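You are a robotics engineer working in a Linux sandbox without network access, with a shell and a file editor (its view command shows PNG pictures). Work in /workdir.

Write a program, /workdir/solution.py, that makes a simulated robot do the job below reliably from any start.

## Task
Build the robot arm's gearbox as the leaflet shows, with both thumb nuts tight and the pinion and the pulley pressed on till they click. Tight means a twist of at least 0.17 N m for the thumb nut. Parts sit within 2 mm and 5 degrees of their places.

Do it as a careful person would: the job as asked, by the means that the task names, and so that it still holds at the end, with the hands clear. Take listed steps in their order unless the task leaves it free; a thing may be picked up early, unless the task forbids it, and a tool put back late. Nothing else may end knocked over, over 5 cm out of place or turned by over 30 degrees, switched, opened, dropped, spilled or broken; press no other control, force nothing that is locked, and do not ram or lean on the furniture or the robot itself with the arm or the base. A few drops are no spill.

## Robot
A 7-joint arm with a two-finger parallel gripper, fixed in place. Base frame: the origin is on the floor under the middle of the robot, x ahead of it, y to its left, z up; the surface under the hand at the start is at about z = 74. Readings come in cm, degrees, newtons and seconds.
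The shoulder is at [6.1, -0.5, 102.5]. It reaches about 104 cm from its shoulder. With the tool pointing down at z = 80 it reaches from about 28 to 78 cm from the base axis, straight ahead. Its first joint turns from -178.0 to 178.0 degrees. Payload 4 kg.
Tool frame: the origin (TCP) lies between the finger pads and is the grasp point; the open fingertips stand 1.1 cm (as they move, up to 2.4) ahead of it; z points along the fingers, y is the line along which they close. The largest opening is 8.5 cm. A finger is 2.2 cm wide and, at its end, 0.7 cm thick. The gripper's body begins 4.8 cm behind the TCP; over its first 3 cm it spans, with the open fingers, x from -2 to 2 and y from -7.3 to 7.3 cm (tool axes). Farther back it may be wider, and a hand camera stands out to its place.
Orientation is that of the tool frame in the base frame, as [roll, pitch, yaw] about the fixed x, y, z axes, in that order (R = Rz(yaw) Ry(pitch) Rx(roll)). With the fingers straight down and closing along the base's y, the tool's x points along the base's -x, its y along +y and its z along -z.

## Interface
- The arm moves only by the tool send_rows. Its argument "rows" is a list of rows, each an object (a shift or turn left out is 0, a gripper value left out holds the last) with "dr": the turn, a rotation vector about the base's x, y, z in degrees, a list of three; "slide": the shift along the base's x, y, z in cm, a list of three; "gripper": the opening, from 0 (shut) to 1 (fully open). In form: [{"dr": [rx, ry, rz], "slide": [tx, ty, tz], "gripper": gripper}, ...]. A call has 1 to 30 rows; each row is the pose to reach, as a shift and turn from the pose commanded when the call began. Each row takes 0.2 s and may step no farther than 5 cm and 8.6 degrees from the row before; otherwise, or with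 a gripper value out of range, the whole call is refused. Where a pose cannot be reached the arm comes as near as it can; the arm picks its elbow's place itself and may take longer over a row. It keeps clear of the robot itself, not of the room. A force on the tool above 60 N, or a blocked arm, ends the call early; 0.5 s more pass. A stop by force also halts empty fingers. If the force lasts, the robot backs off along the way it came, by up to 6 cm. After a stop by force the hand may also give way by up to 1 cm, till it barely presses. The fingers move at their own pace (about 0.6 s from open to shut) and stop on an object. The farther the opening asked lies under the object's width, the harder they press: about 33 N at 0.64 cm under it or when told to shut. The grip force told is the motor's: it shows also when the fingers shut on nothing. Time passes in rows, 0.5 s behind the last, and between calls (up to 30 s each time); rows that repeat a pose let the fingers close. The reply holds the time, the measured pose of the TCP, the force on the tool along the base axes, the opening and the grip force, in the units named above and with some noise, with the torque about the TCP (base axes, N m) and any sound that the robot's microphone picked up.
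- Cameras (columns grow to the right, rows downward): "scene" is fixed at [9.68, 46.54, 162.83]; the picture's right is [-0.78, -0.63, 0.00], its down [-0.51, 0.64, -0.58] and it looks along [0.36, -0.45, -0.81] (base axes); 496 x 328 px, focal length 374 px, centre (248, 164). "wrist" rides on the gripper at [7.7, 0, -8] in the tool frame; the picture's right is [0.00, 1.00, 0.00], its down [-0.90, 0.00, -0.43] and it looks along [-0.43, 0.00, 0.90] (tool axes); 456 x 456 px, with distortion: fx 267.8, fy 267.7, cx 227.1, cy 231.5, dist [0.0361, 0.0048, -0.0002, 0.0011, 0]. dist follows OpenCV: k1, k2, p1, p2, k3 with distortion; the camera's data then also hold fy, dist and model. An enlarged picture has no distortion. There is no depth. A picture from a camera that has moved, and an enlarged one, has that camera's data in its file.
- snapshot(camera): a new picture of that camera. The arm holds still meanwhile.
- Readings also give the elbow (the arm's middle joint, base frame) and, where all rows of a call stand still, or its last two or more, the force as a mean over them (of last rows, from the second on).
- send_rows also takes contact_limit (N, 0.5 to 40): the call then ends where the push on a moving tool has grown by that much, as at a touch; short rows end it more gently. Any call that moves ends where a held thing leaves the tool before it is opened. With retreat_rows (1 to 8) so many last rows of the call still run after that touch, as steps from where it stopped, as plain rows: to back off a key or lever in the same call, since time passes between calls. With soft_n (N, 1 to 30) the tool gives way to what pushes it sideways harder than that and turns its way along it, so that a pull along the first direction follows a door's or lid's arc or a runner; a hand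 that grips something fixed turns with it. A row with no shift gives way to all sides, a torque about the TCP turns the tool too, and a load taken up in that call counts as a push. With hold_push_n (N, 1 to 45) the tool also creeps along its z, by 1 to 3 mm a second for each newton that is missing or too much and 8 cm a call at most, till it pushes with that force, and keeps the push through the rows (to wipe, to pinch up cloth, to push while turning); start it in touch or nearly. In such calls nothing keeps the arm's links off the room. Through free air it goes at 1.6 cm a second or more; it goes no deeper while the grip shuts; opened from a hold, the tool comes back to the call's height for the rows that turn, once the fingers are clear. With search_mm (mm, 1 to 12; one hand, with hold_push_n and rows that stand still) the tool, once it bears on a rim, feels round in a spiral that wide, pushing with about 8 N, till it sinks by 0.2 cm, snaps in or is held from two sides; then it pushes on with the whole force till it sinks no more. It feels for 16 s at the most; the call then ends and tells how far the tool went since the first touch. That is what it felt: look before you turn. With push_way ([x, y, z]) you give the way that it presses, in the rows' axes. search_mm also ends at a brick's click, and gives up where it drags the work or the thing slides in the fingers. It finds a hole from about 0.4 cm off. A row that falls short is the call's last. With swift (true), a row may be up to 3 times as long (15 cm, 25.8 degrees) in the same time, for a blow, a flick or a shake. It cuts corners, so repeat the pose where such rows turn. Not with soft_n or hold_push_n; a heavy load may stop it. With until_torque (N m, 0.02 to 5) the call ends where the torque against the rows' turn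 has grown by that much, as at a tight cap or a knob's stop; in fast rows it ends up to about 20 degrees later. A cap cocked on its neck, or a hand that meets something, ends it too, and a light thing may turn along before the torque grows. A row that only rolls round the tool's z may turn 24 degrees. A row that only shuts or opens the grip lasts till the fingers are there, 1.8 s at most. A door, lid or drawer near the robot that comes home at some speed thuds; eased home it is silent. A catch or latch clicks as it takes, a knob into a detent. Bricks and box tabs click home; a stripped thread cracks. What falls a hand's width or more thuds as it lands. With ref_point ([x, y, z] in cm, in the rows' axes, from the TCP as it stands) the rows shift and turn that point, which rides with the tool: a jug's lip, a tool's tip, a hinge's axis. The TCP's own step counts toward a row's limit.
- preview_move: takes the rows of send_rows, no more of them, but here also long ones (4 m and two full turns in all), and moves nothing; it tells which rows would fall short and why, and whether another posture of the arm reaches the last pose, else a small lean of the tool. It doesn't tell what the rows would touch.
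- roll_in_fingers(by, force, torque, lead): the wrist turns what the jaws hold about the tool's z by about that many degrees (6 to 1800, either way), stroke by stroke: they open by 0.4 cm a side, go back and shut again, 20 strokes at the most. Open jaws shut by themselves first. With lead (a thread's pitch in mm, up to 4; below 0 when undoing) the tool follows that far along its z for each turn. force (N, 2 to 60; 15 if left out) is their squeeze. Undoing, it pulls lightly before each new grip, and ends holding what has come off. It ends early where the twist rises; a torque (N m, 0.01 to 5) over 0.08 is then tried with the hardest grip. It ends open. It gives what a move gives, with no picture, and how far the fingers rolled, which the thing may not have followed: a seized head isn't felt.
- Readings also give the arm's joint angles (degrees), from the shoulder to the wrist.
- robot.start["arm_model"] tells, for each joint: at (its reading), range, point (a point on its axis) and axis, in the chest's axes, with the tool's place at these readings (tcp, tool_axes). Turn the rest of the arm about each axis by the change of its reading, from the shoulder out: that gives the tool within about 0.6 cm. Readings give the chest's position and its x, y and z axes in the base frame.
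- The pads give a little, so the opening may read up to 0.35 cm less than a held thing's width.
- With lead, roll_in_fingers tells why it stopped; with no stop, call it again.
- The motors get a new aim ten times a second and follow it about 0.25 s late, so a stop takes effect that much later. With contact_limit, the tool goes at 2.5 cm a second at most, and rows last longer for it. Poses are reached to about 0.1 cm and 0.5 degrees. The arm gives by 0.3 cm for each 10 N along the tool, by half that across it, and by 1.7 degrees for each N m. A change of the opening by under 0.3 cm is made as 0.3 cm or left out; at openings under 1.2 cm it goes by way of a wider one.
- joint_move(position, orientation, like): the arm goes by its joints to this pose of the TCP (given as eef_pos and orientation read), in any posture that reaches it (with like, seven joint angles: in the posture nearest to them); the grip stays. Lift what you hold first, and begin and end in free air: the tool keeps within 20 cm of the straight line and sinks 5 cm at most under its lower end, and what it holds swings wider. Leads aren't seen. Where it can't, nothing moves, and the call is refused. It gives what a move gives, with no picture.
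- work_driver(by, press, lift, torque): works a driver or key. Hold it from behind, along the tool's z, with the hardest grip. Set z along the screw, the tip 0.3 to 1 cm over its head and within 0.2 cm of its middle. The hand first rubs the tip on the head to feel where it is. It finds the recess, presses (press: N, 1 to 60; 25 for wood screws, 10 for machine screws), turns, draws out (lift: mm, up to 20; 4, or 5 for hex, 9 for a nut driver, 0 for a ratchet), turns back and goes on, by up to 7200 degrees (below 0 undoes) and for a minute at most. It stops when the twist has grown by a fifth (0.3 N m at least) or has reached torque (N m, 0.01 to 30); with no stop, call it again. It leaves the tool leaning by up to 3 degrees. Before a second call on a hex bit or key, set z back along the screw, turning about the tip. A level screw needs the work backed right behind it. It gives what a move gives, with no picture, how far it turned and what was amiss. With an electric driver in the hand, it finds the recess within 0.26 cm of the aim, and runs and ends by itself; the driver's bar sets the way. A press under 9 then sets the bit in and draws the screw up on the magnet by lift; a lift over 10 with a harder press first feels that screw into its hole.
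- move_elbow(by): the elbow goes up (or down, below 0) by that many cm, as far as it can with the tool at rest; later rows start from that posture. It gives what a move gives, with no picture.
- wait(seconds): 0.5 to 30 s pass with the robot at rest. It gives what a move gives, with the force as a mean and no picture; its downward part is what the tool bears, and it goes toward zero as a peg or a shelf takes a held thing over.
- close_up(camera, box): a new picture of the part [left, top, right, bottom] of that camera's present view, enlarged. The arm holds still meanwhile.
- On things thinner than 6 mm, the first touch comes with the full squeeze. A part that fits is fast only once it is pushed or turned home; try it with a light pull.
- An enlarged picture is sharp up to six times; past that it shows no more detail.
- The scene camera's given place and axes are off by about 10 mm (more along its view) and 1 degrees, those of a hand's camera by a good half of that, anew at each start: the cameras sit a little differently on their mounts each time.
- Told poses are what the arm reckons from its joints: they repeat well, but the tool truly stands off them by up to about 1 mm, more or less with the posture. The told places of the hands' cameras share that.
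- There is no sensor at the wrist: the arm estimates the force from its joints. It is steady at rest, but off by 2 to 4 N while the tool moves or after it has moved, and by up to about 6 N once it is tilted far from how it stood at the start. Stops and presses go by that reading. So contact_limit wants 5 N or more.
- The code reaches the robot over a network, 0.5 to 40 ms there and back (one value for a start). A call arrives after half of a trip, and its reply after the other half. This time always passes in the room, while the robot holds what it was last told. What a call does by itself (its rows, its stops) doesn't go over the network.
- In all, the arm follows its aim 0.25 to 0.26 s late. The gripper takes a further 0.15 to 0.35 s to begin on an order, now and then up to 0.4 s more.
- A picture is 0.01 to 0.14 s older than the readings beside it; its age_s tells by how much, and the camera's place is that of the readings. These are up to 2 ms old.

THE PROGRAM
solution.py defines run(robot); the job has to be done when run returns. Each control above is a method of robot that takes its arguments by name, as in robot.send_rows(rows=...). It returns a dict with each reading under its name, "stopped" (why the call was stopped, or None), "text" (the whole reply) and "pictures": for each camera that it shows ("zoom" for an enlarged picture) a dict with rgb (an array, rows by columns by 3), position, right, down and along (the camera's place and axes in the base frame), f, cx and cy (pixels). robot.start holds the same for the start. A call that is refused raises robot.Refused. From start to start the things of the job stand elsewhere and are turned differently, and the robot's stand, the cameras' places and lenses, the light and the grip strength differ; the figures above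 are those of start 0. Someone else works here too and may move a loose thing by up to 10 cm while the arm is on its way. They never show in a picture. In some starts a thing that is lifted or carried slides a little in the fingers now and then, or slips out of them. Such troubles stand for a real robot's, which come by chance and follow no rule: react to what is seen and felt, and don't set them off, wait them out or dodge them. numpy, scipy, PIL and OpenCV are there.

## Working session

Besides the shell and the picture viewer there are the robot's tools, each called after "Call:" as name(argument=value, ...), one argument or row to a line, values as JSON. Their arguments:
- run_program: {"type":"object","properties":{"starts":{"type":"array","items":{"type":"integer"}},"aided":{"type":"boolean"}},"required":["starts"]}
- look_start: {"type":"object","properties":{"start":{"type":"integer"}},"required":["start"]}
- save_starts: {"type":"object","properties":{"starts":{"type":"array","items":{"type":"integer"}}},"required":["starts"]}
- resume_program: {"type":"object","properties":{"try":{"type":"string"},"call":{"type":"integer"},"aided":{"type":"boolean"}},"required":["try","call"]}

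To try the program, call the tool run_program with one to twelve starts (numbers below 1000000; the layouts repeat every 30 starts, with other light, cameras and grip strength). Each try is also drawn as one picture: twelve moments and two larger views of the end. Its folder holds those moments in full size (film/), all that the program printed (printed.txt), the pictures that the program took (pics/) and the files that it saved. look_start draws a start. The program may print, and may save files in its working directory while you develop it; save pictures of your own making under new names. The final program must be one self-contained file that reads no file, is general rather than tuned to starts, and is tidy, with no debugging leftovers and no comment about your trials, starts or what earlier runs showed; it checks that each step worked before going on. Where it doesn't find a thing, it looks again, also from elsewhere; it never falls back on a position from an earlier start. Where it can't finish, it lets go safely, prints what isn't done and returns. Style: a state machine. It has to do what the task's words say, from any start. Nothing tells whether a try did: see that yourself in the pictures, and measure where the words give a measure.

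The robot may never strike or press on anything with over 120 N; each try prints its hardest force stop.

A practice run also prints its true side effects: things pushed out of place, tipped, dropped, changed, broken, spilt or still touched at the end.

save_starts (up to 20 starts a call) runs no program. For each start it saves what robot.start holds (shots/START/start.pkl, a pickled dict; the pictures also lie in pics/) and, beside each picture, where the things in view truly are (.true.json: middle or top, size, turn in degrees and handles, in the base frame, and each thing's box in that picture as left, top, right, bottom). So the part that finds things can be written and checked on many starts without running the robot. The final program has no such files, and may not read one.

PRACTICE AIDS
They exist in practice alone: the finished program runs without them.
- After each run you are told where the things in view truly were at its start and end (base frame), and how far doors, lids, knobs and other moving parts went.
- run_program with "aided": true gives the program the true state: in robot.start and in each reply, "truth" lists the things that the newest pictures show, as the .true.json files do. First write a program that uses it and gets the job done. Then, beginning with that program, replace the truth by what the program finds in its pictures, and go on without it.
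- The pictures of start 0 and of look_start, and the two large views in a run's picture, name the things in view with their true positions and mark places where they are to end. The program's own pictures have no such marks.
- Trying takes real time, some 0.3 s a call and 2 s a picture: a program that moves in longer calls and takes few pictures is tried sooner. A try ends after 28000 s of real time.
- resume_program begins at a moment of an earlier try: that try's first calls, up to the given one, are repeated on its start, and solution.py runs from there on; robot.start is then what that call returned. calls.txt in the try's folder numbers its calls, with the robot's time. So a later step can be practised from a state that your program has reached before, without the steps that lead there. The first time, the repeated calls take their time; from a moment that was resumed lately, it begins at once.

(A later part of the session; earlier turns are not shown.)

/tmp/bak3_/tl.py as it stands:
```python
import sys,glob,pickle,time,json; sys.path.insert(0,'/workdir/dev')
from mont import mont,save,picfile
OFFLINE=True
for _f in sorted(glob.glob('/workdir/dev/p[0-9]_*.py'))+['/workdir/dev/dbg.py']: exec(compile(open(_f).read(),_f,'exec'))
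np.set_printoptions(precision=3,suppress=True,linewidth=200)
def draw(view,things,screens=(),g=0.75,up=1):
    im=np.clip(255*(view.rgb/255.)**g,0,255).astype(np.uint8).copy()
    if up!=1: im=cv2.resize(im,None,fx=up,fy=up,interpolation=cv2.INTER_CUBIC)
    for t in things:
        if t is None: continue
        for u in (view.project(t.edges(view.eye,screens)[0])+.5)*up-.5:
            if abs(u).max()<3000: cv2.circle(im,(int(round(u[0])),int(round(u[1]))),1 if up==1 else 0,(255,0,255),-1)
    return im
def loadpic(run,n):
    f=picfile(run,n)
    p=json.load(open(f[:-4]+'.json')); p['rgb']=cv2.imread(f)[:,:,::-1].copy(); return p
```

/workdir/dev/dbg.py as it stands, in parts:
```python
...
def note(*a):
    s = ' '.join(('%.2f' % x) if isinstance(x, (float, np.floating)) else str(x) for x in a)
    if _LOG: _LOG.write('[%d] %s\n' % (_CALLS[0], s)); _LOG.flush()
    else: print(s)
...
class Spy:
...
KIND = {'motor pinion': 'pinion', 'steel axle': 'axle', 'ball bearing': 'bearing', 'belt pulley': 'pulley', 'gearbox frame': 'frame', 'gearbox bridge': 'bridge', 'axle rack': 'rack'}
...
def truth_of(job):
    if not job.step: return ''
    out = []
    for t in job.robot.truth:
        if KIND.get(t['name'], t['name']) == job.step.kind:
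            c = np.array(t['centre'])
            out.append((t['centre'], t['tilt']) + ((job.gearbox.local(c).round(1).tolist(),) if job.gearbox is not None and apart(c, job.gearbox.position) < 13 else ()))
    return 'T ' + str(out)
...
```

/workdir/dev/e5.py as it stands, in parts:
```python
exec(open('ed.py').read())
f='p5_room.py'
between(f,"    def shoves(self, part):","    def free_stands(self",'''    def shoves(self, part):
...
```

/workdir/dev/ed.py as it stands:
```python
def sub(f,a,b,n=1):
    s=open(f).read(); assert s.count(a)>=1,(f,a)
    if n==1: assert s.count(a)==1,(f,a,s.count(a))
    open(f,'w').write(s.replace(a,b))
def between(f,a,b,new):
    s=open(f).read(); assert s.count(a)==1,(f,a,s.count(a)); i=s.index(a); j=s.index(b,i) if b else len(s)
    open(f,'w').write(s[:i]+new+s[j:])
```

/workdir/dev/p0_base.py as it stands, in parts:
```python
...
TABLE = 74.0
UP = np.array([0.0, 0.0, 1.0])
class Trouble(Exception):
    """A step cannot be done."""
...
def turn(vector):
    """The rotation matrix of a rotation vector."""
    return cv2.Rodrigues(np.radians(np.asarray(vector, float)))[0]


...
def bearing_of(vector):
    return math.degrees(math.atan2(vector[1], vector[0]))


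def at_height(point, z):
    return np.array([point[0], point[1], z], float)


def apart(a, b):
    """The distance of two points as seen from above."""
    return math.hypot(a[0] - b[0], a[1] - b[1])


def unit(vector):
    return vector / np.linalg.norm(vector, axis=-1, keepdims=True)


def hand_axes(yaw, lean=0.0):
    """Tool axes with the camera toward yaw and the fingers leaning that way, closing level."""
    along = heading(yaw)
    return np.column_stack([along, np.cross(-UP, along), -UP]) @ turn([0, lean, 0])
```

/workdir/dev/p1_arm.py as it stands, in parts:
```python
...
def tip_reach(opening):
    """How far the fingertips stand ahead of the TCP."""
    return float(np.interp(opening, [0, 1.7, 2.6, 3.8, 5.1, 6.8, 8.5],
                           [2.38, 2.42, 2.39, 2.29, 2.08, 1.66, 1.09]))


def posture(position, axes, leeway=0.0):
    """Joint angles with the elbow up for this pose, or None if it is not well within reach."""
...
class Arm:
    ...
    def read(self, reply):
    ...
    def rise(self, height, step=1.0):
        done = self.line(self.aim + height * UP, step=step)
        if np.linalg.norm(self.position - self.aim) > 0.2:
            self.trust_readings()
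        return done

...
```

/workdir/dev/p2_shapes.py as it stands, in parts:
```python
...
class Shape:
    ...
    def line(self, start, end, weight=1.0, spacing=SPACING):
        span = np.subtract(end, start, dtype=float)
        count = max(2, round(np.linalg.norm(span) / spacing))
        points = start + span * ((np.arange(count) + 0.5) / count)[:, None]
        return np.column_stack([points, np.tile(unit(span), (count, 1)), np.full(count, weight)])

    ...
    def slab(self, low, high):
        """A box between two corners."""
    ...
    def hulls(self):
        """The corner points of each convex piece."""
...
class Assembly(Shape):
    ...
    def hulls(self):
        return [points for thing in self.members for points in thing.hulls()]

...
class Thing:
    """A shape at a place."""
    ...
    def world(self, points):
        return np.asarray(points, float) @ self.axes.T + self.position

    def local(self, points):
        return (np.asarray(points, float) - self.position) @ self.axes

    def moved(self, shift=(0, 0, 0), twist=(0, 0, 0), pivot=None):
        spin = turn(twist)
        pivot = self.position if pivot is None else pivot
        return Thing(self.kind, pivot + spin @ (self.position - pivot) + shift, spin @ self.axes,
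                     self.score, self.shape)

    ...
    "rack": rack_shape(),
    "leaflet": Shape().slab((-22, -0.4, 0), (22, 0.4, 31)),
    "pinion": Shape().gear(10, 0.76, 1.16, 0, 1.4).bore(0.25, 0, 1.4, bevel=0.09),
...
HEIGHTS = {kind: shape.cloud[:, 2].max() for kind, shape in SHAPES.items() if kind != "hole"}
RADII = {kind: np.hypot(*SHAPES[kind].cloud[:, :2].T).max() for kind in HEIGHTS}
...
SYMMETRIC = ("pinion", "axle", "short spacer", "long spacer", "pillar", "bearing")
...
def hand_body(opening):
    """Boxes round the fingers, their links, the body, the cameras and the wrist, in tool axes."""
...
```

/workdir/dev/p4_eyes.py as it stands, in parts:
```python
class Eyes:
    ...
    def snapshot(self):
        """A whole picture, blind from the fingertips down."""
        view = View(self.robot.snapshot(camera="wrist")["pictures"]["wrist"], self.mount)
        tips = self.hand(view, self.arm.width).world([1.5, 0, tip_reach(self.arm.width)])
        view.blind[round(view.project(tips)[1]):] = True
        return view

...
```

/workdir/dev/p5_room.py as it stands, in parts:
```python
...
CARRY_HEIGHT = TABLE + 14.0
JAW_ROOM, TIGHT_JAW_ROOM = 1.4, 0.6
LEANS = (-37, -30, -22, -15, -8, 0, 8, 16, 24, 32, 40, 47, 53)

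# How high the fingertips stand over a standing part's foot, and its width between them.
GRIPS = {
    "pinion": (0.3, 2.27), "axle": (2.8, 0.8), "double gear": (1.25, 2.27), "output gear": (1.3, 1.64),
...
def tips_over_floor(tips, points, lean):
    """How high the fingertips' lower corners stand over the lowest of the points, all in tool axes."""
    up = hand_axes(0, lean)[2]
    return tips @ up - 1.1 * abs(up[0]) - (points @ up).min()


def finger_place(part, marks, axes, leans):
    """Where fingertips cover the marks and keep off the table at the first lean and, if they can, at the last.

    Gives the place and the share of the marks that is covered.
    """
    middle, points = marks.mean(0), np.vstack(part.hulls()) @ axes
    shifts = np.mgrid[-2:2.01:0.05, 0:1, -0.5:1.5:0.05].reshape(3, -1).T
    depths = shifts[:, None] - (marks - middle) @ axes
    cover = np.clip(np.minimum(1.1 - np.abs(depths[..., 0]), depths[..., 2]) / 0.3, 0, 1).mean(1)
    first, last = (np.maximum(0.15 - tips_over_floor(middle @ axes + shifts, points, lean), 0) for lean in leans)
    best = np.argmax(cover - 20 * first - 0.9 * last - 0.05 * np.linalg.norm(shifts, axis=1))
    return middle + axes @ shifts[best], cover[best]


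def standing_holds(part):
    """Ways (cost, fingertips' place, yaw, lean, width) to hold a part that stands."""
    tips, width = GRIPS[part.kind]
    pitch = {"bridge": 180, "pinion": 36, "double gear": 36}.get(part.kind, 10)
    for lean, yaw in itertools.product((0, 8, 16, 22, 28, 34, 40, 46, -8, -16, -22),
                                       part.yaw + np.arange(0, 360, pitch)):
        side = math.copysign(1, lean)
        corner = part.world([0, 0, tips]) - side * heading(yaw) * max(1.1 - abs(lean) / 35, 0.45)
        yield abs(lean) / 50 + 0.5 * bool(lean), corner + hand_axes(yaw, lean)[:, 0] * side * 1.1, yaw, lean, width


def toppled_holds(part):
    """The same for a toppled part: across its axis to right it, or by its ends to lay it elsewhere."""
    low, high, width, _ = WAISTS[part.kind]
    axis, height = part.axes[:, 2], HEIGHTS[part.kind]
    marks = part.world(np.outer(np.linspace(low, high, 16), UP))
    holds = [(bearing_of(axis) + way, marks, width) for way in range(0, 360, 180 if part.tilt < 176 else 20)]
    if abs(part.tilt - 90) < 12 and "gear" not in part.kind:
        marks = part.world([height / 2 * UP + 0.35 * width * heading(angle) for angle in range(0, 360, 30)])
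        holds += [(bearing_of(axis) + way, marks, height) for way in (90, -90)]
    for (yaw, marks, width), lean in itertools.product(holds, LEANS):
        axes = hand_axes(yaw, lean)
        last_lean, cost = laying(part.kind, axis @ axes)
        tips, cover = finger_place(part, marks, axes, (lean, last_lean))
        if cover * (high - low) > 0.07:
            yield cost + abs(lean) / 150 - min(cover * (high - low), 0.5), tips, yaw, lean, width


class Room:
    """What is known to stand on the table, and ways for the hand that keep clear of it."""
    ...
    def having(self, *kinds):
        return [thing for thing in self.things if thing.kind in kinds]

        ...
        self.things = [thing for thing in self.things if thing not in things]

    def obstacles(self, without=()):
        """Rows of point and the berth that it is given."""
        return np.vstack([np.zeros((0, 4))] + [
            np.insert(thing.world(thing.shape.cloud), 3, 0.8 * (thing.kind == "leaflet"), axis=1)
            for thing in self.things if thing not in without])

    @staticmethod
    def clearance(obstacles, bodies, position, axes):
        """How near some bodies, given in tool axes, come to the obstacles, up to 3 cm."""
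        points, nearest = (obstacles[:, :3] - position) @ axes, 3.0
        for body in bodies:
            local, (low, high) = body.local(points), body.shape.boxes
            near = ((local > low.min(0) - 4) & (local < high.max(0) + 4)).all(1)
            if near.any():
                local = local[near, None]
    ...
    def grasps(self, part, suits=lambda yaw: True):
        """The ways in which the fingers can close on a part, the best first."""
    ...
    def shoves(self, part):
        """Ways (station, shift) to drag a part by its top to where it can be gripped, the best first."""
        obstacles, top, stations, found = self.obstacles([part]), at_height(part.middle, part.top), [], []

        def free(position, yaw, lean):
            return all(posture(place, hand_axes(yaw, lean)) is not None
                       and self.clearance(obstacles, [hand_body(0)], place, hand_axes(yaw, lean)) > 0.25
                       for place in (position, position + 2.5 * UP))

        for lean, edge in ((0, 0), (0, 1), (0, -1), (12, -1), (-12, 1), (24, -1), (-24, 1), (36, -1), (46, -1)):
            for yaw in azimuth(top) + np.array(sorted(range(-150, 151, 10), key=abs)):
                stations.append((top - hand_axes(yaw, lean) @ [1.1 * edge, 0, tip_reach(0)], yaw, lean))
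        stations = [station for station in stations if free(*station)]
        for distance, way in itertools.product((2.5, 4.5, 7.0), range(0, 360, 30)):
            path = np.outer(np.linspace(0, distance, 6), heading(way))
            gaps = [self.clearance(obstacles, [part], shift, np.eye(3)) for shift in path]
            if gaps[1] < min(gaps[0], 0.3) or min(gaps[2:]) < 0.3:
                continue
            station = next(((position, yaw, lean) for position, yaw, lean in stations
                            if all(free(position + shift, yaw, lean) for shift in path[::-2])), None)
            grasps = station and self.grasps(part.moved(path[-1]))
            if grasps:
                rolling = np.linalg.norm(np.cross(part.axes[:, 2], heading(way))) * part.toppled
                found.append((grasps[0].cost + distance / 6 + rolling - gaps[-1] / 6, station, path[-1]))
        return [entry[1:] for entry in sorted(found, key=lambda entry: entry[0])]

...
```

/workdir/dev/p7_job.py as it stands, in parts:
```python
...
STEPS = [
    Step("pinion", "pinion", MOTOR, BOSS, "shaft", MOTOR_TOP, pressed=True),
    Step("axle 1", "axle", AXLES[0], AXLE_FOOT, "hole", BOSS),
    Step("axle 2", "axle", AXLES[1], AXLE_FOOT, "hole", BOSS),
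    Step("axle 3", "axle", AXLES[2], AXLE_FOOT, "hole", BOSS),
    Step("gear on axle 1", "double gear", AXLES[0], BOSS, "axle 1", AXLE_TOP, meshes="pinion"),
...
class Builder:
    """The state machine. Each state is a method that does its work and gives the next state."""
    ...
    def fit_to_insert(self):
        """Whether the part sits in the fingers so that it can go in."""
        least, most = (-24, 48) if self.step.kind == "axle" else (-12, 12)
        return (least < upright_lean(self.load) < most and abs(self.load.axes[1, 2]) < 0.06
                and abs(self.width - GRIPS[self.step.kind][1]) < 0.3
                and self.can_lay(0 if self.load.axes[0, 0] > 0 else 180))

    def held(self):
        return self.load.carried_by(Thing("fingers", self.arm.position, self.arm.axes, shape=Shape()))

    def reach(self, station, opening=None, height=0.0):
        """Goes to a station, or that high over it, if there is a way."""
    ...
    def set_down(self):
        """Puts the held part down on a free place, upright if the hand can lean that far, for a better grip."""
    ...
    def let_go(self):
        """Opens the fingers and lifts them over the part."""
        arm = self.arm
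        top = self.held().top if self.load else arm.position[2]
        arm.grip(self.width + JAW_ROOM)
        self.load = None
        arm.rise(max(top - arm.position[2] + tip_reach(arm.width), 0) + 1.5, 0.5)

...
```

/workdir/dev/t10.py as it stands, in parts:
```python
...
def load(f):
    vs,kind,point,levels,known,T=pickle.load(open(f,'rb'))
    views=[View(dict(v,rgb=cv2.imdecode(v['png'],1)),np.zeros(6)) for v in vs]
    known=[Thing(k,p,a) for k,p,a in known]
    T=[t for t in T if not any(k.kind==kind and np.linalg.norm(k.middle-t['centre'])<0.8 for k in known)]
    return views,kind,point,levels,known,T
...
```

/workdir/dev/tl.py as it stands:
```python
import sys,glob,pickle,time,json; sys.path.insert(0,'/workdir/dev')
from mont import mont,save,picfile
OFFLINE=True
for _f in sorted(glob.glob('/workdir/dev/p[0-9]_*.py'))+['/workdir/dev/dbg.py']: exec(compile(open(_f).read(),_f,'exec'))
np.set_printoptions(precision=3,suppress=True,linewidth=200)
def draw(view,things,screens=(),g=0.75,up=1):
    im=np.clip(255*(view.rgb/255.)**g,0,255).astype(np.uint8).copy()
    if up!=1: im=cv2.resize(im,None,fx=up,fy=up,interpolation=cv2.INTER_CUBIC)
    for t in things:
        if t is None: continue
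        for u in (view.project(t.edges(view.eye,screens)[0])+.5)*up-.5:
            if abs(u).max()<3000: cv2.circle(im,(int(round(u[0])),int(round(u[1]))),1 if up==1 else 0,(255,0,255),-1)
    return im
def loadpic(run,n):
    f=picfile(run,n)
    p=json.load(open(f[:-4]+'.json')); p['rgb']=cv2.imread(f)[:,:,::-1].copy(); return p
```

```bash
cd /workdir/dev; cat > y6.py <<'EOF'
exec(open('/workdir/dev/tl.py').read())
pos,ax=pickle.load(open('/tmp/sheet27.pkl','rb'))
for dx in (0,0.6):
    things=[Thing('leaflet',pos+[dx,0,0],ax),Thing('bridge',[75.1,-2.5,74],turn(UP*87))]
    part=Thing('short spacer',[80.5,-12.1,74.7],turn([0,90,0]))
    for cost,tips,yaw,lean,width in toppled_holds(part):
        axes=hand_axes(yaw,lean); position=tips-axes[:,2]*tip_reach(width)
        if posture(position,axes) is None: continue
        g=[]
        for t in things:
            r=Room(); r.things=[t]
            g.append(min(r.clearance(r.obstacles(),[hand_body(width+0.6)],position+k*UP,axes) for k in (0,1.5,3)))
        print(dx,'%.2f'%cost,tips,yaw,lean,np.round(g,2),posture(position+3.5*UP,axes) is not None)
EOF
timeout 300 python y6.py; sed -n 1,140p p2_shapes.py
```

```text
0 1.61 [ 81.156 -12.1    74.304] 0.0 8 [-0.8   2.82] True
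0 1.71 [ 81.533 -12.1    74.46 ] 0.0 16 [-0.8  3. ] True
0 1.82 [ 81.633 -12.1    74.609] 0.0 24 [-0.8   2.89] True
0 0.49 [ 81.254 -12.1    74.737] 0.0 32 [-0.79  2.29] True
0.6 1.61 [ 81.156 -12.1    74.304] 0.0 8 [-0.8   2.82] True
0.6 1.71 [ 81.533 -12.1    74.46 ] 0.0 16 [-0.8  3. ] True
0.6 1.82 [ 81.633 -12.1    74.609] 0.0 24 [-0.65  2.89] True
0.6 0.49 [ 81.254 -12.1    74.737] 0.0 32 [-0.24  2.29] True

# ---------------------------------------------------------------- shapes

class Shape:
    """A body in its own axes (z up from its foot): its solid, and the edges a picture shows."""

    SPACING = 0.09
    SKIN = 0.03
    MARCH = np.r_[0.1, 0.2, 0.32, 0.46, np.arange(0.62, 20.0, 0.25)]

    def __init__(self):
        self.drums, self.slabs, self.bores, self.lines = [], [], [], []
        self.last_eye, self.last_edges = np.full(3, np.inf), None

    def line(self, start, end, weight=1.0, spacing=SPACING):
        span = np.subtract(end, start, dtype=float)
        count = max(2, round(np.linalg.norm(span) / spacing))
        points = start + span * ((np.arange(count) + 0.5) / count)[:, None]
        return np.column_stack([points, np.tile(unit(span), (count, 1)), np.full(count, weight)])

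    def ring(self, radius, z, x=0.0, weight=1.0):
        angle = np.linspace(0, 2 * np.pi, max(24, round(2 * np.pi * radius / self.SPACING)), endpoint=False)
        c, s, one = np.cos(angle), np.sin(angle), np.ones_like(angle)
        self.lines.append(np.column_stack([x + radius * c, radius * s, z * one, -s, c, 0 * one, weight * one]))
        return self

    def drum(self, radius, low, high, x=0.0, bevels=(0.0, 0.0)):
        """An upright cylinder, with the bevels of its lower and upper rim."""
        self.drums.append((x, radius, low, high, bevels, True))
        for z, bevel, inward in ((low, bevels[0], 1), (high, bevels[1], -1)):
            self.ring(radius - bevel, z, x)
            if bevel:
                self.ring(radius, z + inward * bevel, x, 0.6)
        return self

    def bore(self, radius, low, high, x=0.0, bevel=0.0):
        self.bores.append((x, radius, low, high, bevel))
        for z, inward in ((low, 1), (high, -1)):
            self.ring(radius, z + inward * bevel, x)
            if bevel:
                self.ring(radius + bevel, z, x, 0.4)
        return self

    def gear(self, teeth, root, tip, low, high):
        self.drums.append((0.0, (root + tip) / 2 - 0.1, low, high, (0.0, 0.0), False))
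        for k in range(teeth):
            spin = turn([0, 0, 360 * k / teeth])
            for z, inward in ((low, 1), (high, -1)):
                for side in (-1, 1):
                    flank = [root, side * 0.12, z + inward * 0.04], [tip, side * 0.03, z + inward * 0.04]
                    self.lines.append(self.line(spin @ flank[0], spin @ flank[1], 0.7))
                gap = turn([0, 0, 180 / teeth]) @ spin
                self.lines.append(self.line(gap @ [root, -0.08, z], gap @ [root, 0.08, z], 0.7))
        return self

    def slab(self, low, high):
        """A box between two corners."""
        self.slabs.append((np.array(low, float), np.array(high, float)))
        corners = [(low[0], low[1]), (high[0], low[1]), (high[0], high[1]), (low[0], high[1])]
        for z in (low[2], high[2]):
            for k in range(4):
                self.lines.append(self.line((*corners[k - 1], z), (*corners[k], z), 1.0, 0.2))
        return self

    def contains(self, points):
        x, y, z = np.moveaxis(points, -1, 0)
        inside = np.zeros(x.shape, bool)
        for at, radius, low, high, bevels, _ in self.drums:
            room = radius - np.maximum(np.maximum(bevels[0] - (z - low), bevels[1] - (high - z)), 0)
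            inside |= (np.hypot(x - at, y) < room - self.SKIN) & (z > low + self.SKIN) & (z < high - self.SKIN)
        for low, high in self.slabs:
            inside |= ((points > low + self.SKIN) & (points < high - self.SKIN)).all(-1)
        for at, radius, low, high, bevel in self.bores:
            room = radius + np.maximum(bevel - np.minimum(z - low, high - z), 0)
            inside &= ~((np.hypot(x - at, y) < room + self.SKIN) & (z > low - self.SKIN) & (z < high + self.SKIN))
        return inside

    @cached_property
    def ball(self):
        """The middle and the radius of a ball that holds the shape."""
        points = np.vstack(list(self.hulls()) or [np.zeros(3)])
        middle = (points.min(0) + points.max(0)) / 2
        return middle, np.linalg.norm(points - middle, axis=1).max() + 0.05

    @cached_property
    def boxes(self):
        """The low and the high corners of a box round each convex piece."""
        return np.array([(points.min(0), points.max(0)) for points in self.hulls()]).transpose(1, 0, 2)

    def hides(self, points, eye):
        rays, (middle, radius) = unit(eye - points), self.ball
        nearest = ((middle - points) * rays).sum(1)
        hidden = np.linalg.norm(points + nearest[:, None] * rays - middle, axis=1) < radius
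        steps = np.maximum(nearest[hidden] - radius, 0)[:, None] + self.MARCH[self.MARCH < 2 * radius]
        hidden[hidden] = self.contains(points[hidden, None] + steps[..., None] * rays[hidden, None]).any(1)
        return hidden

    def edges(self, eye):
        """Rows of point, tangent and weight for the edges that can be seen from eye."""
        if np.linalg.norm(eye - self.last_eye) > 0.25:
            self.last_eye, self.last_edges = eye, self.trace(eye)
        return self.last_edges

    def trace(self, eye):
        lines = list(self.lines)
        for x, radius, low, high, bevels, smooth in self.drums:
            if smooth and high - low > 0.5 and apart(eye, (x, 0)) > 0.12 * abs(eye[2]) + radius:
                way = bearing_of(eye - [x, 0, 0])
                spread = math.degrees(math.acos(radius / apart(eye, (x, 0))))
                spacing = self.SPACING / (apart(eye, (x, 0)) / np.linalg.norm(eye - [x, 0, high]))
                for side in (-1, 1):
                    foot = [x, 0, 0] + radius * heading(way + side * spread)
                    lines.append(self.line(at_height(foot, low + bevels[0]),
                                           at_height(foot, high - bevels[1]), 1.0, spacing))
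        lines = np.vstack(lines)
        return lines[~self.hides(lines[:, :3], eye)]

    @cached_property
    def cloud(self):
        """Points all over the outside."""
        points = []
        for x, radius, low, high, _, smooth in self.drums:
            rim = np.array([heading(a) for a in range(0, 360, 15 if radius > 1.2 else 45)])
            points += [[x, 0, z] + (radius if smooth else radius + 0.3) * share * rim
                       for z in np.linspace(low, high, math.ceil(high - low) + 1) for share in (0.5, 1.0)]
        for low, high in self.slabs:
            grid = np.meshgrid(*[np.linspace(a, b, math.ceil((b - a) / 0.7) + 1) for a, b in zip(low, high)])
            points.append(np.column_stack([axis.ravel() for axis in grid]))
        return np.vstack(points)

    def hulls(self):
        """The corner points of each convex piece."""
        rim = np.array([heading(a) for a in range(0, 360, 20)])
        for x, radius, low, high, _, smooth in self.drums:
            yield np.vstack([[x, 0, z] + (radius if smooth else radius + 0.3) * rim for z in (low, high)])
        for low, high in self.slabs:
            yield np.array([[x, y, z] for x in (low[0], high[0]) for y in (low[1], high[1])
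                            for z in (low[2], high[2])])
```

```bash
cd /workdir/dev; cat xlib.py; echo ------; for f in x5.py x6.py x7.py; do echo "## $f"; cat $f; done; cat build.sh; cat ed.py
```

```text
import numpy as np, pickle, math
from scipy.spatial.transform import Rotation as Ro
np.set_printoptions(precision=3,suppress=True,linewidth=200)
CAM_P=np.array([7.7,0,-8.0]); CAM_R=np.array([[0,1,0],[-.9026,0,-.4305],[-.4305,0,.9026]]).T
def rv(v): return Ro.from_rotvec(np.radians(v)).as_matrix()
def down(yaw):
    c,s=math.cos(math.radians(yaw)),math.sin(math.radians(yaw))
    return np.array([[c,s,0],[s,-c,0],[0,0,-1.0]])
class X:
    def __init__(s,robot):
        s.robot=robot; s.log=[]; s.take(robot.start)
    def take(s,r,tag=''):
        if 'eef_pos' in r:
            s.r=r; s.p=np.array(r['eef_pos'],float); s.R=Ro.from_euler('xyz',r['orientation'],degrees=True).as_matrix(); s.q=np.array(r['joint angles'])
        s.log.append((tag,r)); return r
    def go(s,p,R=None,grip=None,step=4.5,hold=0,**kw):
        R=s.R if R is None else R
        d=np.array(p,float)-s.p; w=np.degrees(Ro.from_matrix(R@s.R.T).as_rotvec())
        n=max(1,math.ceil(np.linalg.norm(d)/step),math.ceil(np.linalg.norm(w)/8.3))
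        rows=[{'slide':list(d*i/n),'dr':list(w*i/n)} for i in range(1,n+1)]
        rows+= [dict(rows[-1])]*hold
        if grip is not None:
            for r in rows: r['gripper']=grip
        r=s.take(s.robot.send_rows(rows=rows[:30],**kw),'go')
        if r['stopped']: print('STOP',r['stopped'])
        return r
    def err(s,p,R): return s.p-p, np.degrees(Ro.from_matrix(s.R@R.T).as_rotvec())
    def jm(s,p,R,like=None):
        kw={} if like is None else {'like':list(map(float,like))}
        return s.take(s.robot.joint_move(position=list(map(float,p)),orientation=list(Ro.from_matrix(R).as_euler('xyz',degrees=True)),**kw),'jm')
    def snap(s,tag=''): return s.take(s.robot.snapshot(camera='wrist'),tag)
    def zoom(s,P,size,tag=''):
        c=CAM_R.T@(s.R.T@(np.array(P)-s.p)-CAM_P)
        u,v=227.1+267.8*c[0]/c[2],231.5+267.8*c[1]/c[2]; h=max(38,267.8*size/2/c[2])
        u=min(max(u,h),456-h); v=min(max(v,h),456-h)
        return s.take(s.robot.close_up(camera='wrist',box=[u-h,v-h,u+h,v+h]),tag)
    def view(s,P,dist,yaw,ang,tilt=0):
        # camera sees P from 'ang' degrees off the vertical
        R=down(yaw)@rv([0,-tilt,0])
        x=down(yaw)[:,0]
        cam=np.array(P)+dist*(x*math.sin(math.radians(ang))+np.array([0,0,1])*math.cos(math.radians(ang)))
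        return cam-R@CAM_P,R
    def save(s): pickle.dump(s.log,open('log.pkl','wb'))
------
## x5.py

def _bridge_truth(job):
    job.eyes.snapshot()
    return [(t['centre'], t.get('turn'), t.get('yaw'), t['tilt']) for t in job.robot.truth if 'bridge' in t['name']]
def _exp(self):
    arm, room = self.arm, self.room
    part = room.having('bridge')[0]
    opening = 3.6
    for press, lean in ((0.0, 16), (0.25, 16), (0.1, 28)):
        yaw = azimuth(part.position) + wrap(part.yaw + 90 - azimuth(part.position), 180)
        stations = [(part.position + UP - hand_axes(yaw, lean) @ [-1.1, 0, tip_reach(opening)], yaw, lean)]
        position, yaw, lean = self.go(stations, opening, 2.0)
        note('before', _bridge_truth(self))
        arm.line(position + 0.5 * UP, hand_axes(yaw, lean))
        arm.line(position - 0.5 * UP, step=0.15, contact_limit=6); tell('touch', arm); note(arm.position - position)
        if press: arm.line(arm.aim - press * UP); tell('press', arm)
        arm.line(arm.aim - 1.5 * heading(yaw), step=0.3); tell('drag', arm)
        arm.rise(3)
        tr = _bridge_truth(self); note('after', tr)
        room.forget(part); part = Thing('bridge', at_height(tr[0][0], TABLE), part.axes); room.things.append(part)
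    return None
Builder.fetch = _exp
## x6.py

# ---- experiment: scores of absent parts; parts let go over their pegs
class Test(Builder):
    probed = set(); dropped = set()
    def fetch(self):
        if self.step.name not in self.probed:
            self.probed.add(self.step.name)
            self.placed = self.seated(self.gearbox.yaw); note('ABSENT', self.step.name); self.see_placed(3.5); self.placed = None
            if self.step.name in ('pinion', 'pillar 1', 'bearing'):
                views = [self.look_from(lookout) for lookout in LOOKOUTS[:3]]
                box = find_flat(views, self.gearbox, PLATE, self.room.having("leaflet"))
                note('GEARBOX', self.gearbox.local(box.position), wrap(box.yaw - self.gearbox.yaw), box.score)
        return Builder.fetch(self)
    def insert(self):
        arm, step, goal = self.arm, self.step, self.goal
        if not hasattr(self, 'rng'): self.rng = np.random.default_rng(int(abs(self.robot.start['eef_pos'][0]) * 100) + SEED)
        if step.name in self.dropped: return Builder.insert(self)
        self.dropped.add(step.name)
        if self.rng.random() > SHARE: return Builder.insert(self)
        yaw, lean = arm.yaw + wrap(goal.yaw - self.held().yaw), upright_lean(self.load)
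        axes = hand_axes(yaw, lean if abs(lean) > 1.5 else 0.0)
        over = self.rng.uniform(0.1, 2.0)
        for height in (CARRY_HEIGHT - goal.position[2], step.entry - step.seat + over):
            arm.line(goal.position + height * UP - axes @ self.load.position, axes, step=1.0, contact_limit=12)
        arm.grip(self.width + 0.8); self.robot.wait(seconds=1.5)
        note('DROPPED', step.name, over)
        raise Trouble('sabotage')
def run(robot):
    try: Test(Spy(robot)).run()
    except Exception: note(traceback.format_exc()); print('CRASH')
SEED = 0; SHARE = 0.6
## x7.py

# ---- experiment: parts let go over the gearbox; the truth brings the hand to them, then the search runs
class Test(Builder):
    dropped = {}
    def insert(self):
        arm, step, goal = self.arm, self.step, self.goal
        if not hasattr(self, 'rng'): self.rng = np.random.default_rng(int(abs(self.robot.start['eef_pos'][0]) * 100) + SEED)
        count = self.dropped.get(step.name, 0); self.dropped[step.name] = count + 1
        if count > 0 or self.rng.random() > SHARE.get(step.kind, 0.5): return Builder.insert(self)
        spot = self.gearbox.world([np.clip(step.x + self.rng.uniform(-4, 4), -10, 10), self.rng.uniform(-2.5, 2.5), 0])
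        arm.line(arm.aim + at_height(spot - self.held().position, 0))
        if step.kind == 'axle' and apart(spot, goal.position) < 2.5: arm.line(arm.aim - 3 * UP, step=1.0, contact_limit=10)
        arm.grip(self.width + 0.8); self.robot.wait(seconds=1.5)
        note('DROPPED', step.name, self.gearbox.local(spot))
        raise Trouble('sabotage')
    def recover(self):
        if self.setbacks > 7: return None
        return Builder.recover(self)
def run(robot):
    try: Test(Spy(robot)).run()
    except Exception: note(traceback.format_exc()); print('CRASH')
SEED = 1; SHARE = {'axle': 0.7, 'bridge': 0.3}
#!/bin/bash
# build.sh [extra.py] : debug build;  build.sh final : tidy build
cd /workdir/dev
if [ "$1" = final ]; then cat p[0-9]_*.py | grep -v '# DBG' > ../solution.py
else cat p[0-9]_*.py dbg.py $@ > ../solution.py; fi
python -m py_compile ../solution.py && wc -l ../solution.py
def sub(f,a,b,n=1):
    s=open(f).read(); assert s.count(a)>=1,(f,a)
    if n==1: assert s.count(a)==1,(f,a,s.count(a))
    open(f,'w').write(s.replace(a,b))
def between(f,a,b,new):
    s=open(f).read(); assert s.count(a)==1,(f,a,s.count(a)); i=s.index(a); j=s.index(b,i) if b else len(s)
    open(f,'w').write(s[:i]+new+s[j:])
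```

```bash
cd /workdir/dev; mkdir -p bak5; cp p[0-9]_*.py dbg.py bak5/
cat > y7.py <<'EOF'
import sys,glob,time
src=sys.argv[1]
OFFLINE=True
for _f in sorted(glob.glob(src+'/p[0-9]_*.py'))+['/workdir/dev/dbg.py']: exec(compile(open(_f).read(),_f,'exec'))
from multiprocessing import Pool
def case(a):
    kind,pose,seed=a
    rng=np.random.default_rng(seed)
    fx,fy,yaw=rng.choice([75,77,77,81.7,82,85]),rng.uniform(-3,22),rng.uniform(-93,-87)
    ax=turn(UP*yaw)@turn([-30,0,0])
    sheet=Thing('leaflet',[fx,fy,74],ax)
    if pose=='stand': axes=turn(UP*rng.uniform(0,360))
    else: axes=turn(UP*(yaw+(rng.normal(0,5) if pose=='along' else rng.uniform(0,360))))@turn([0,90,0])
    part=Thing(kind,sheet.world([rng.uniform(-19,19),0,0]),axes)
    part=part.moved(UP*(74-part.floor))
    depth=sheet.local(np.vstack(part.world(np.vstack(list(part.shape.hulls())))))[:,1].max()
    out=unit(at_height(ax[:,1],0))
    part=part.moved(-out*(depth/0.866+rng.choice([0.05,0.05,0.5])))
    room=Room(); room.things=[sheet,part]
    t=time.time()
    g=room.grasps(part); s=[] if g else room.shoves(part)
    return kind,pose,'g' if g else 's' if s else '-',time.time()-t
if __name__=='__main__':
    jobs=[(k,p,s) for k in ('short spacer','long spacer','pillar','axle','thumb nut','pinion','bearing','pulley','double gear') for p in ('along','any','stand') for s in range(16)
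          if not (k=='axle' and p=='stand') and not (k=='double gear' and p!='stand')]
    with Pool(4) as P: R=P.map(case,jobs,4)
    D={}
    for k,p,r,t in R: D.setdefault((k,p),[]).append(r)
    for k,v in D.items(): print(k,''.join(v))
    print('none',sum(r[2]=='-' for r in R),'of',len(R),'max time',max(r[3] for r in R))
EOF
nproc; timeout 550 python y7.py bak5
```

```text
2
('short spacer', 'along') ----------------
('short spacer', 'any') ----------------
('short spacer', 'stand') ----------------
('long spacer', 'along') ----------------
('long spacer', 'any') -----ss--ss--gs-
('long spacer', 'stand') ----sgs--sss-gss
('pillar', 'along') ---------s----s-
('pillar', 'any') --s-sgsgsgsssgss
('pillar', 'stand') ssssggsgsggssgsg
('axle', 'along') ----------------
('axle', 'any') ----sgggggg-ggg-
('thumb nut', 'along') ----ss---sss-ss-
('thumb nut', 'any') ----sss--sss-sss
('thumb nut', 'stand') ---------s----s-
('pinion', 'along') ----sss--sss-sss
('pinion', 'any') ----sss--sss-sss
('pinion', 'stand') ----sgs--sss-sss
('bearing', 'along') ssssssssssssssss
('bearing', 'any') ssssssssssssssss
('bearing', 'stand') ggg-ggsgsggggggg
('pulley', 'along') ssssssssssssssss
('pulley', 'any') ssssssssssssssss
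('pulley', 'stand') ssssggsgsggssggg
('double gear', 'stand') gggggggggggggggg
none 172 of 384 max time 31.22725772857666
```

```bash
cd /workdir/dev; python - <<'EOF'
from ed import *
f='p5_room.py'
between(f,'def finger_place(','def standing_holds(','''def finger_places(part, marks, axes, leans):
    """Where fingertips cover the marks and keep off the table at the first lean and, if they can, at the last.

    Gives the fullest hold and one with either edge of the fingers, each as cost and place.
    """
    middle, points = marks.mean(0), np.vstack(part.hulls()) @ axes
    shifts = np.mgrid[-2:2.01:0.05, 0:1, -0.5:1.5:0.05].reshape(3, -1).T
    depths = shifts[:, None] - (marks - middle) @ axes
    share = np.clip(np.minimum(1.1 - np.abs(depths[..., 0]), depths[..., 2]) / 0.3, 0, 1).mean(1)
    cover = share * 2 * np.linalg.norm(marks[0] - middle)
    first, last = (np.maximum(0.15 - tips_over_floor(middle @ axes + shifts, points, lean), 0) for lean in leans)
    merit = share + 5 * np.minimum(cover, SAFE_COVER) - 20 * first - 0.9 * last - 0.05 * np.linalg.norm(shifts, axis=1)
    outward = shifts @ np.cross(axes[:, 1], UP) @ axes
    fullest = merit.argmax()
    for best in {fullest, (merit + 1.5 * outward).argmax(), (merit - 1.5 * outward).argmax()}:
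        if cover[best] > 0.07:
            yield 0.5 * (best != fullest) + 0.5 * last[best] - min(cover[best], 0.5), middle + axes @ shifts[best]


''')
sub(f,"outward = shifts @ np.cross(axes[:, 1], UP) @ axes","outward = shifts @ axes.T @ np.cross(axes[:, 1], UP)")
sub(f,'''        tips, cover = finger_place(part, marks, axes, (lean, last_lean))
        if cover * (high - low) > 0.07:
            yield cost + abs(lean) / 150 - min(cover * (high - low), 0.5), tips, yaw, lean, width
''','''        for extra, tips in finger_places(part, marks, axes, (lean, last_lean)):
            yield cost + extra + abs(lean) / 150, tips, yaw, lean, width
''')
sub(f,"JAW_ROOM, TIGHT_JAW_ROOM = 1.4, 0.6\n","JAW_ROOM, TIGHT_JAW_ROOM = 1.4, 0.6\nSAFE_COVER = 0.35\n")
between(f,'        """Rows of point and the berth that it is given."""','    @staticmethod','''        """Rows of point and the berth that it is given. The leaflet gets one above its foot."""
        clouds = [(thing.world(thing.shape.cloud), 0.8 * (thing.kind == "leaflet"))
                  for thing in self.things if thing not in without]
        return np.vstack([np.zeros((0, 4))] + [
            np.column_stack([points, np.clip((points[:, 2] - TABLE - 3) / 4, 0, berth)]) for points, berth in clouds])

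''')
sub(f,"for lean, edge in ((0, 0), (0, 1), (0, -1), (12, -1), (-12, 1), (24, -1), (-24, 1), (36, -1), (46, -1)):",
"for lean, edge in DRAGS:")
sub(f,"\n# How high the fingertips stand","""# The hand's lean in a drag, and which edge of the fingertips lies on the part.
DRAGS = ((0, 0), (0, 1), (0, -1), (12, -1), (-12, 1), (24, -1), (-24, 1), (36, -1), (46, -1), (10, 0.6), (20, 0.3))

# How high the fingertips stand""")
sub('p2_shapes.py','slab((-22, -0.4, 0), (22, 0.4, 31))','slab((-22, -0.25, 0), (22, 0.4, 31))')
EOF
grep -n "finger_place\b" p*.py; OMP_NUM_THREADS=1 timeout 570 python y7.py .
```

```text
('short spacer', 'along') gggggggggggggggg
('short spacer', 'any') ggssggsgsgggsggg
('short spacer', 'stand') ggggggsgsggggggg
('long spacer', 'along') gggggggggggggggg
('long spacer', 'any') ggssgggggggggggg
('long spacer', 'stand') gggggggggggggggg
('pillar', 'along') gggggggggggggggg
('pillar', 'any') gggggggggggggggg
('pillar', 'stand') gggggggggggggggg
('axle', 'along') --s-gg---ggs-gsg
('axle', 'any') -sgsgggggggsgggs
('thumb nut', 'along') gggggggggggggggg
('thumb nut', 'any') gggggggggggggggg
('thumb nut', 'stand') gggggggggggggggg
('pinion', 'along') gggggggggggggggg
('pinion', 'any') gggggggggggggggg
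('pinion', 'stand') ggggggsggggggggg
('bearing', 'along') gggggggggggggggg
('bearing', 'any') gggggggggggggggg
('bearing', 'stand') gggggggggggggggg
('pulley', 'along') gggggggggggggggg
('pulley', 'any') gggggggggggggggg
('pulley', 'stand') gggggggggggggggg
('double gear', 'stand') gggggggggggggggg
none 8 of 384 max time 24.4643816947937
```

```bash
cd /workdir/dev; python - <<'EOF'
from ed import *
sub('p2_shapes.py','slab((-22, -0.25, 0), (22, 0.4, 31))','slab((-22, -0.4, 0), (22, 0.4, 31))')
EOF
cat > x8.py <<'EOF'

# ---- experiment: parts are pushed against the leaflet's foot and have to be got back
class Test(Builder):
    index = 0; phase = 0
    @property
    def step(self):
        if not hasattr(self, 'plan'):
            self.rng = np.random.default_rng(int(abs(self.robot.start['eef_pos'][0]) * 100) + SEED)
            by = {s.name: s for s in STEPS}
            self.plan = [by[n] for n in NAMES]
        return self.plan[self.index] if self.index < len(self.plan) else None
    def where(self, near):
        T = [t for t in self.robot.snapshot(camera='scene')['truth'] + self.robot.snapshot(camera='wrist')['truth'] if KIND.get(t['name'], t['name']) == self.step.kind]
        return min(T, key=lambda t: apart(t['centre'], near)) if T else None
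    def sabotage(self):
        arm, room, rng, kind = self.arm, self.room, self.rng, self.step.kind
        sheet = room.having('leaflet')[0]
        out = unit(at_height(sheet.axes[:, 1], 0)); yaw0 = bearing_of(out)
        others = room.obstacles([sheet]); points = np.vstack(self.load.hulls())
        mode = rng.choice(['along', 'along', 'any', 'stand']) if kind in SYMMETRIC else rng.choice(['stand', 'any'])
        for tries in range(200):
            foot = sheet.world([rng.uniform(-19, 19), 0, 0])
            if min(np.hypot(*(others[:, :2] - (foot - k * out)[:2]).T).min() for k in (1, 3, 5, 7)) < 2.8: continue
            yaw, lean = {'along': (yaw0 + rng.choice([-85, 85]), rng.choice([-37, 53])), 'any': (yaw0 + rng.uniform(-50, 50), 53), 'stand': (yaw0, rng.choice([0, 6]))}[mode]
            if tries > 120: mode = 'any' if tries < 160 else 'stand'
            axes = hand_axes(yaw, lean)
            height = max(0.15 - tips_over_floor(tip_reach(self.width) * UP, points, lean), 0)
            position = foot - rng.uniform(3.5, 5) * out + height * UP - at_height(axes @ self.load.middle, (points @ axes[2]).min())
            if posture(position, axes) is None or room.clearance(room.obstacles(), [hand_body(self.width + 1.4)], position, axes) < 0.4: continue
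            if self.reach((position, yaw, lean), None, 2.0): break
        else: return False
        arm.line(position, axes, step=0.3, contact_limit=8)
        spot = self.held().middle
        self.let_go(); self.robot.wait(seconds=2)
        t = self.where(spot); note('PUT', mode, t and (t['centre'], t['tilt'], t['yaw']))
        self.missed_at = spot - 6 * out + rng.uniform(-6, 6) * np.cross(UP, out)
        if not t or apart(t['centre'], spot) > 9: return True
        c = np.array(t['centre']); r = RADII[kind] if t['tilt'] < 10 or mode == 'along' else max(RADII[kind], HEIGHTS[kind] / 2)
        gap = -sheet.local(at_height(c, TABLE))[1] / 0.866
        for lean in (0, 8, 16):
            axes = hand_axes(yaw0, lean)
            start = at_height(c - (r + 0.9) * out, TABLE + 0.2 + 2.2 * math.sin(math.radians(lean))) - axes @ [1.1, 0, tip_reach(0)]
            end = start + out * (gap + 0.9 - 0.6 * r - 0.1)
            if gap > 1 and posture(end, axes) is not None and room.clearance(room.obstacles([sheet]), [hand_body(0)], start, axes) > 0.2 and self.reach((start, yaw0, lean), 0, 4.0):
                arm.line(start, axes, step=0.4, contact_limit=8)
                arm.line(end, step=0.05, contact_limit=7)
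                arm.line(arm.aim - 0.5 * out); arm.rise(6)
                break
        t = self.where(c); note('PUSHED', t and (t['centre'], t['tilt'], t['yaw'], 'from foot', -sheet.local(at_height(t['centre'], TABLE))[1] / 0.866))
        return True
    def onward(self):
        self.index += 1; self.phase = 0; self.setbacks = 0; self.finds = []; self.missed_at = None
        return self.fetch if self.step else self.withdraw
    def aim(self):
        if not self.fit_to_insert(): return self.set_down
        if self.phase == 0:
            self.phase = 1
            if self.sabotage(): self.setbacks = 0; raise Trouble('sabotage')
        self.robot.snapshot(camera='scene'); note('RECOVERED', self.step.name, self.setbacks, truth_of(self))
        Builder.set_down(self)
        return self.onward()
    def recover(self):
        state = Builder.recover(self)
        if self.setbacks > 5 and not self.load:
            self.robot.snapshot(camera='scene'); note('GAVEUP', self.step.name, truth_of(self)); return self.onward()
        return state
def run(robot):
    try: Test(Spy(robot)).run()
    except Exception: note(traceback.format_exc()); print('CRASH')
SEED = 1; NAMES = ['spacer on axle 2', 'spacer on axle 3', 'pillar 1', 'thumb nut 1', 'spacer on axle 1', 'pinion', 'bearing']
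EOF
grep -n "^SYMMETRIC\|^RADII\|^HEIGHTS" -A2 p*.py; ./build.sh x8.py; sed -n 215,300p p6_survey.py
```

```text
p2_shapes.py:311:HEIGHTS = {kind: shape.cloud[:, 2].max() for kind, shape in SHAPES.items() if kind != "hole"}
p2_shapes.py:312:RADII = {kind: np.hypot(*SHAPES[kind].cloud[:, :2].T).max() for kind in HEIGHTS}
p2_shapes.py-313-RESTS = {kind: (0, 90) for kind in HEIGHTS} | {
p2_shapes.py-314-    "double gear": (0, 90, 137, 180), "output gear": (0, 90, 123), "thumb nut": (0, 49, 90, 180),
--
p2_shapes.py:316:SYMMETRIC = ("pinion", "axle", "short spacer", "long spacer", "pillar", "bearing")
p2_shapes.py-317-TOOTH_PITCH = {"pinion": 36.0, "double gear": 15.0, "output gear": 15.0}
p2_shapes.py-318-
2278 ../solution.py
        column, row = np.clip(view.project(grid).round().astype(int), 0, view.size - 1).T
        layers.append((view, np.pad(clues, [(radius, radius)] * 2 + [(0, 0)]), row * view.size[0] + column))
    for guess in guesses:
        scores = sum(cv2.matchTemplate(clues, draw(view, guess, radius), cv2.TM_CCORR).ravel()[cells]
                     for view, clues, cells in layers) / len(views)
        if best is None or scores.max() > best.score:
            best = guess.moved(grid[scores.argmax()] - middle)
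            best.score = scores.max()
    return best


def find_fallen(views, kind, point, levels, known):
    """The part near a point, at rest on one of the levels or propped up anyhow, with its likeness as its score."""
    def posed(tilts, level=None):
        step = {"axle": 6, "bridge": 4}.get(kind, 15)
        things = [Thing(kind, point - axes @ SHAPES[kind].ball[0], axes) for tilt in tilts
                  for yaw in (np.arange(0, 360, step) if tilt % 180 or kind == "bridge" else [0])
                  for axes in [turn(UP * yaw) @ turn([0, tilt, 0])]]
        return things if level is None else [thing.moved(UP * (level - thing.floor)) for thing in things]

    def mean_over(thing, measure):
        return np.mean(np.hstack([measure(view)[view.cover([thing])] for view in views] + [0]))

    def settle(guesses, reach, slack):
        guesses = [spin.moved(guess.middle - spin.middle) for guess in guesses for spin in spins(guess)]
        thing = match_in_space(views, guesses, reach, 10 if kind == "bridge" else 20, line_drawing, known)
        drawn, thing = thing.score, phase_small_teeth(views[0], thing, known)
        for _ in range(2):
            thing = refine(views, thing, slack, screens=known)
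        shown, whole = (sum(len(thing.edges(view.eye, screens)[0]) for view in views) for screens in (known, ()))
        thing.score = (0.5 * drawn + thing.score) / (1.5 * LOOKS[kind][2] if kind in LOOKS else 1.0)
        thing.score *= min(2.5 * shown / whole, 1)
        if kind != "axle":
            thing.score -= 1.6 * max(0.42 - mean_over(thing, lambda view: tint(view.tone, kind)), 0)
        elif thing.toppled:
            thing.score += 0.6 * min(mean_over(thing, lambda view: gleam(view, point)) - 0.3, 0.3)
        else:
            thing.score *= 1.15 if thing.floor < TABLE + 0.2 else 1.4
        return thing

    scale, wide = (4.0, 6) if kind == "bridge" else (np.clip(14 / SHAPES[kind].ball[1], 6.5, 10), 3)
    fits = []
    for level, tilt in itertools.product(levels, RESTS[kind]):
        guesses, reach = posed([tilt], level), (wide, wide, 0)
        if len(guesses) > 1:
            rough = match_in_space(views, guesses, reach, scale, silhouette, known)
            guesses, reach = [rough.moved(twist=UP * a, pivot=rough.middle) for a in range(-8, 9, 2)], (0.3, 0.3, 0)
        fits.append(settle(guesses, reach, (1, 1, 0.03, 0.3, 0.3, 10)))
    tilts = (0, 10, 20, 30) if kind == "bridge" else (0, 20, 45, 70, 90, 120, 140, 160)[:5 if kind in SYMMETRIC else 8]
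    rough = match_in_space(views, posed(tilts), (wide, wide, 4.5), scale, silhouette, known)
    rough = match_in_space(views, [rough.moved(twist=rough.axes @ [a, b, 0], pivot=rough.middle)
                                   for a in range(-12, 13, 4) for b in range(-12, 13, 4)],
                           (0.4, 0.4, 0.6), 2 * scale, silhouette, known)
    flips = [rough, rough.moved(twist=180 * rough.axes[:, 2], pivot=rough.middle)][:1 + (kind == "bridge")]
    fits.append(settle(flips, (0.3, 0.3, 0.4), (1, 1, 1, 8, 8, 10)))
    fits[-1].score *= 0.88
    note("fallen", kind, point, [(round(t.tilt), round(t.floor - TABLE, 1), round(float(t.score), 2)) for t in fits])  # DBG
    return max(fits, key=lambda thing: thing.score).foot_down()


def tinted_spots(view, kind, known):
    """Places where the view shows a patch of the kind's colour and size that is not explained."""
    colour = tint(view.tone, kind)
    masks = [thing for thing in known if kind in GREYS or thing.kind in (kind, "leaflet", "frame")]
    odd = (colour - np.median(colour) > 0.3) & ~view.blind & ~view.cover(masks, 2)
    _, _, stats, pixels = cv2.connectedComponentsWithStats(cv2.morphologyEx(np.uint8(odd), cv2.MORPH_CLOSE, disc(1)))
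    usual, spots = {"axle": 4.5, "bridge": 90.0}.get(kind, 3 * RADII[kind] ** 2), []
    for area, pixel in zip(stats[1:, 4], pixels[1:]):
        if view.rays(pixel)[2] < -0.55:
            point = view.meet(pixel, (TABLE + 1) * UP)
            misfit = abs(math.log(area / view.scale(point) ** 2 / usual))
            if misfit < 1.7 and 20 < apart(point, SHOULDER) < 92:
                spots.append((misfit, point))
    return [point for _, point in sorted(spots, key=lambda spot: spot[0])[:3]]
```

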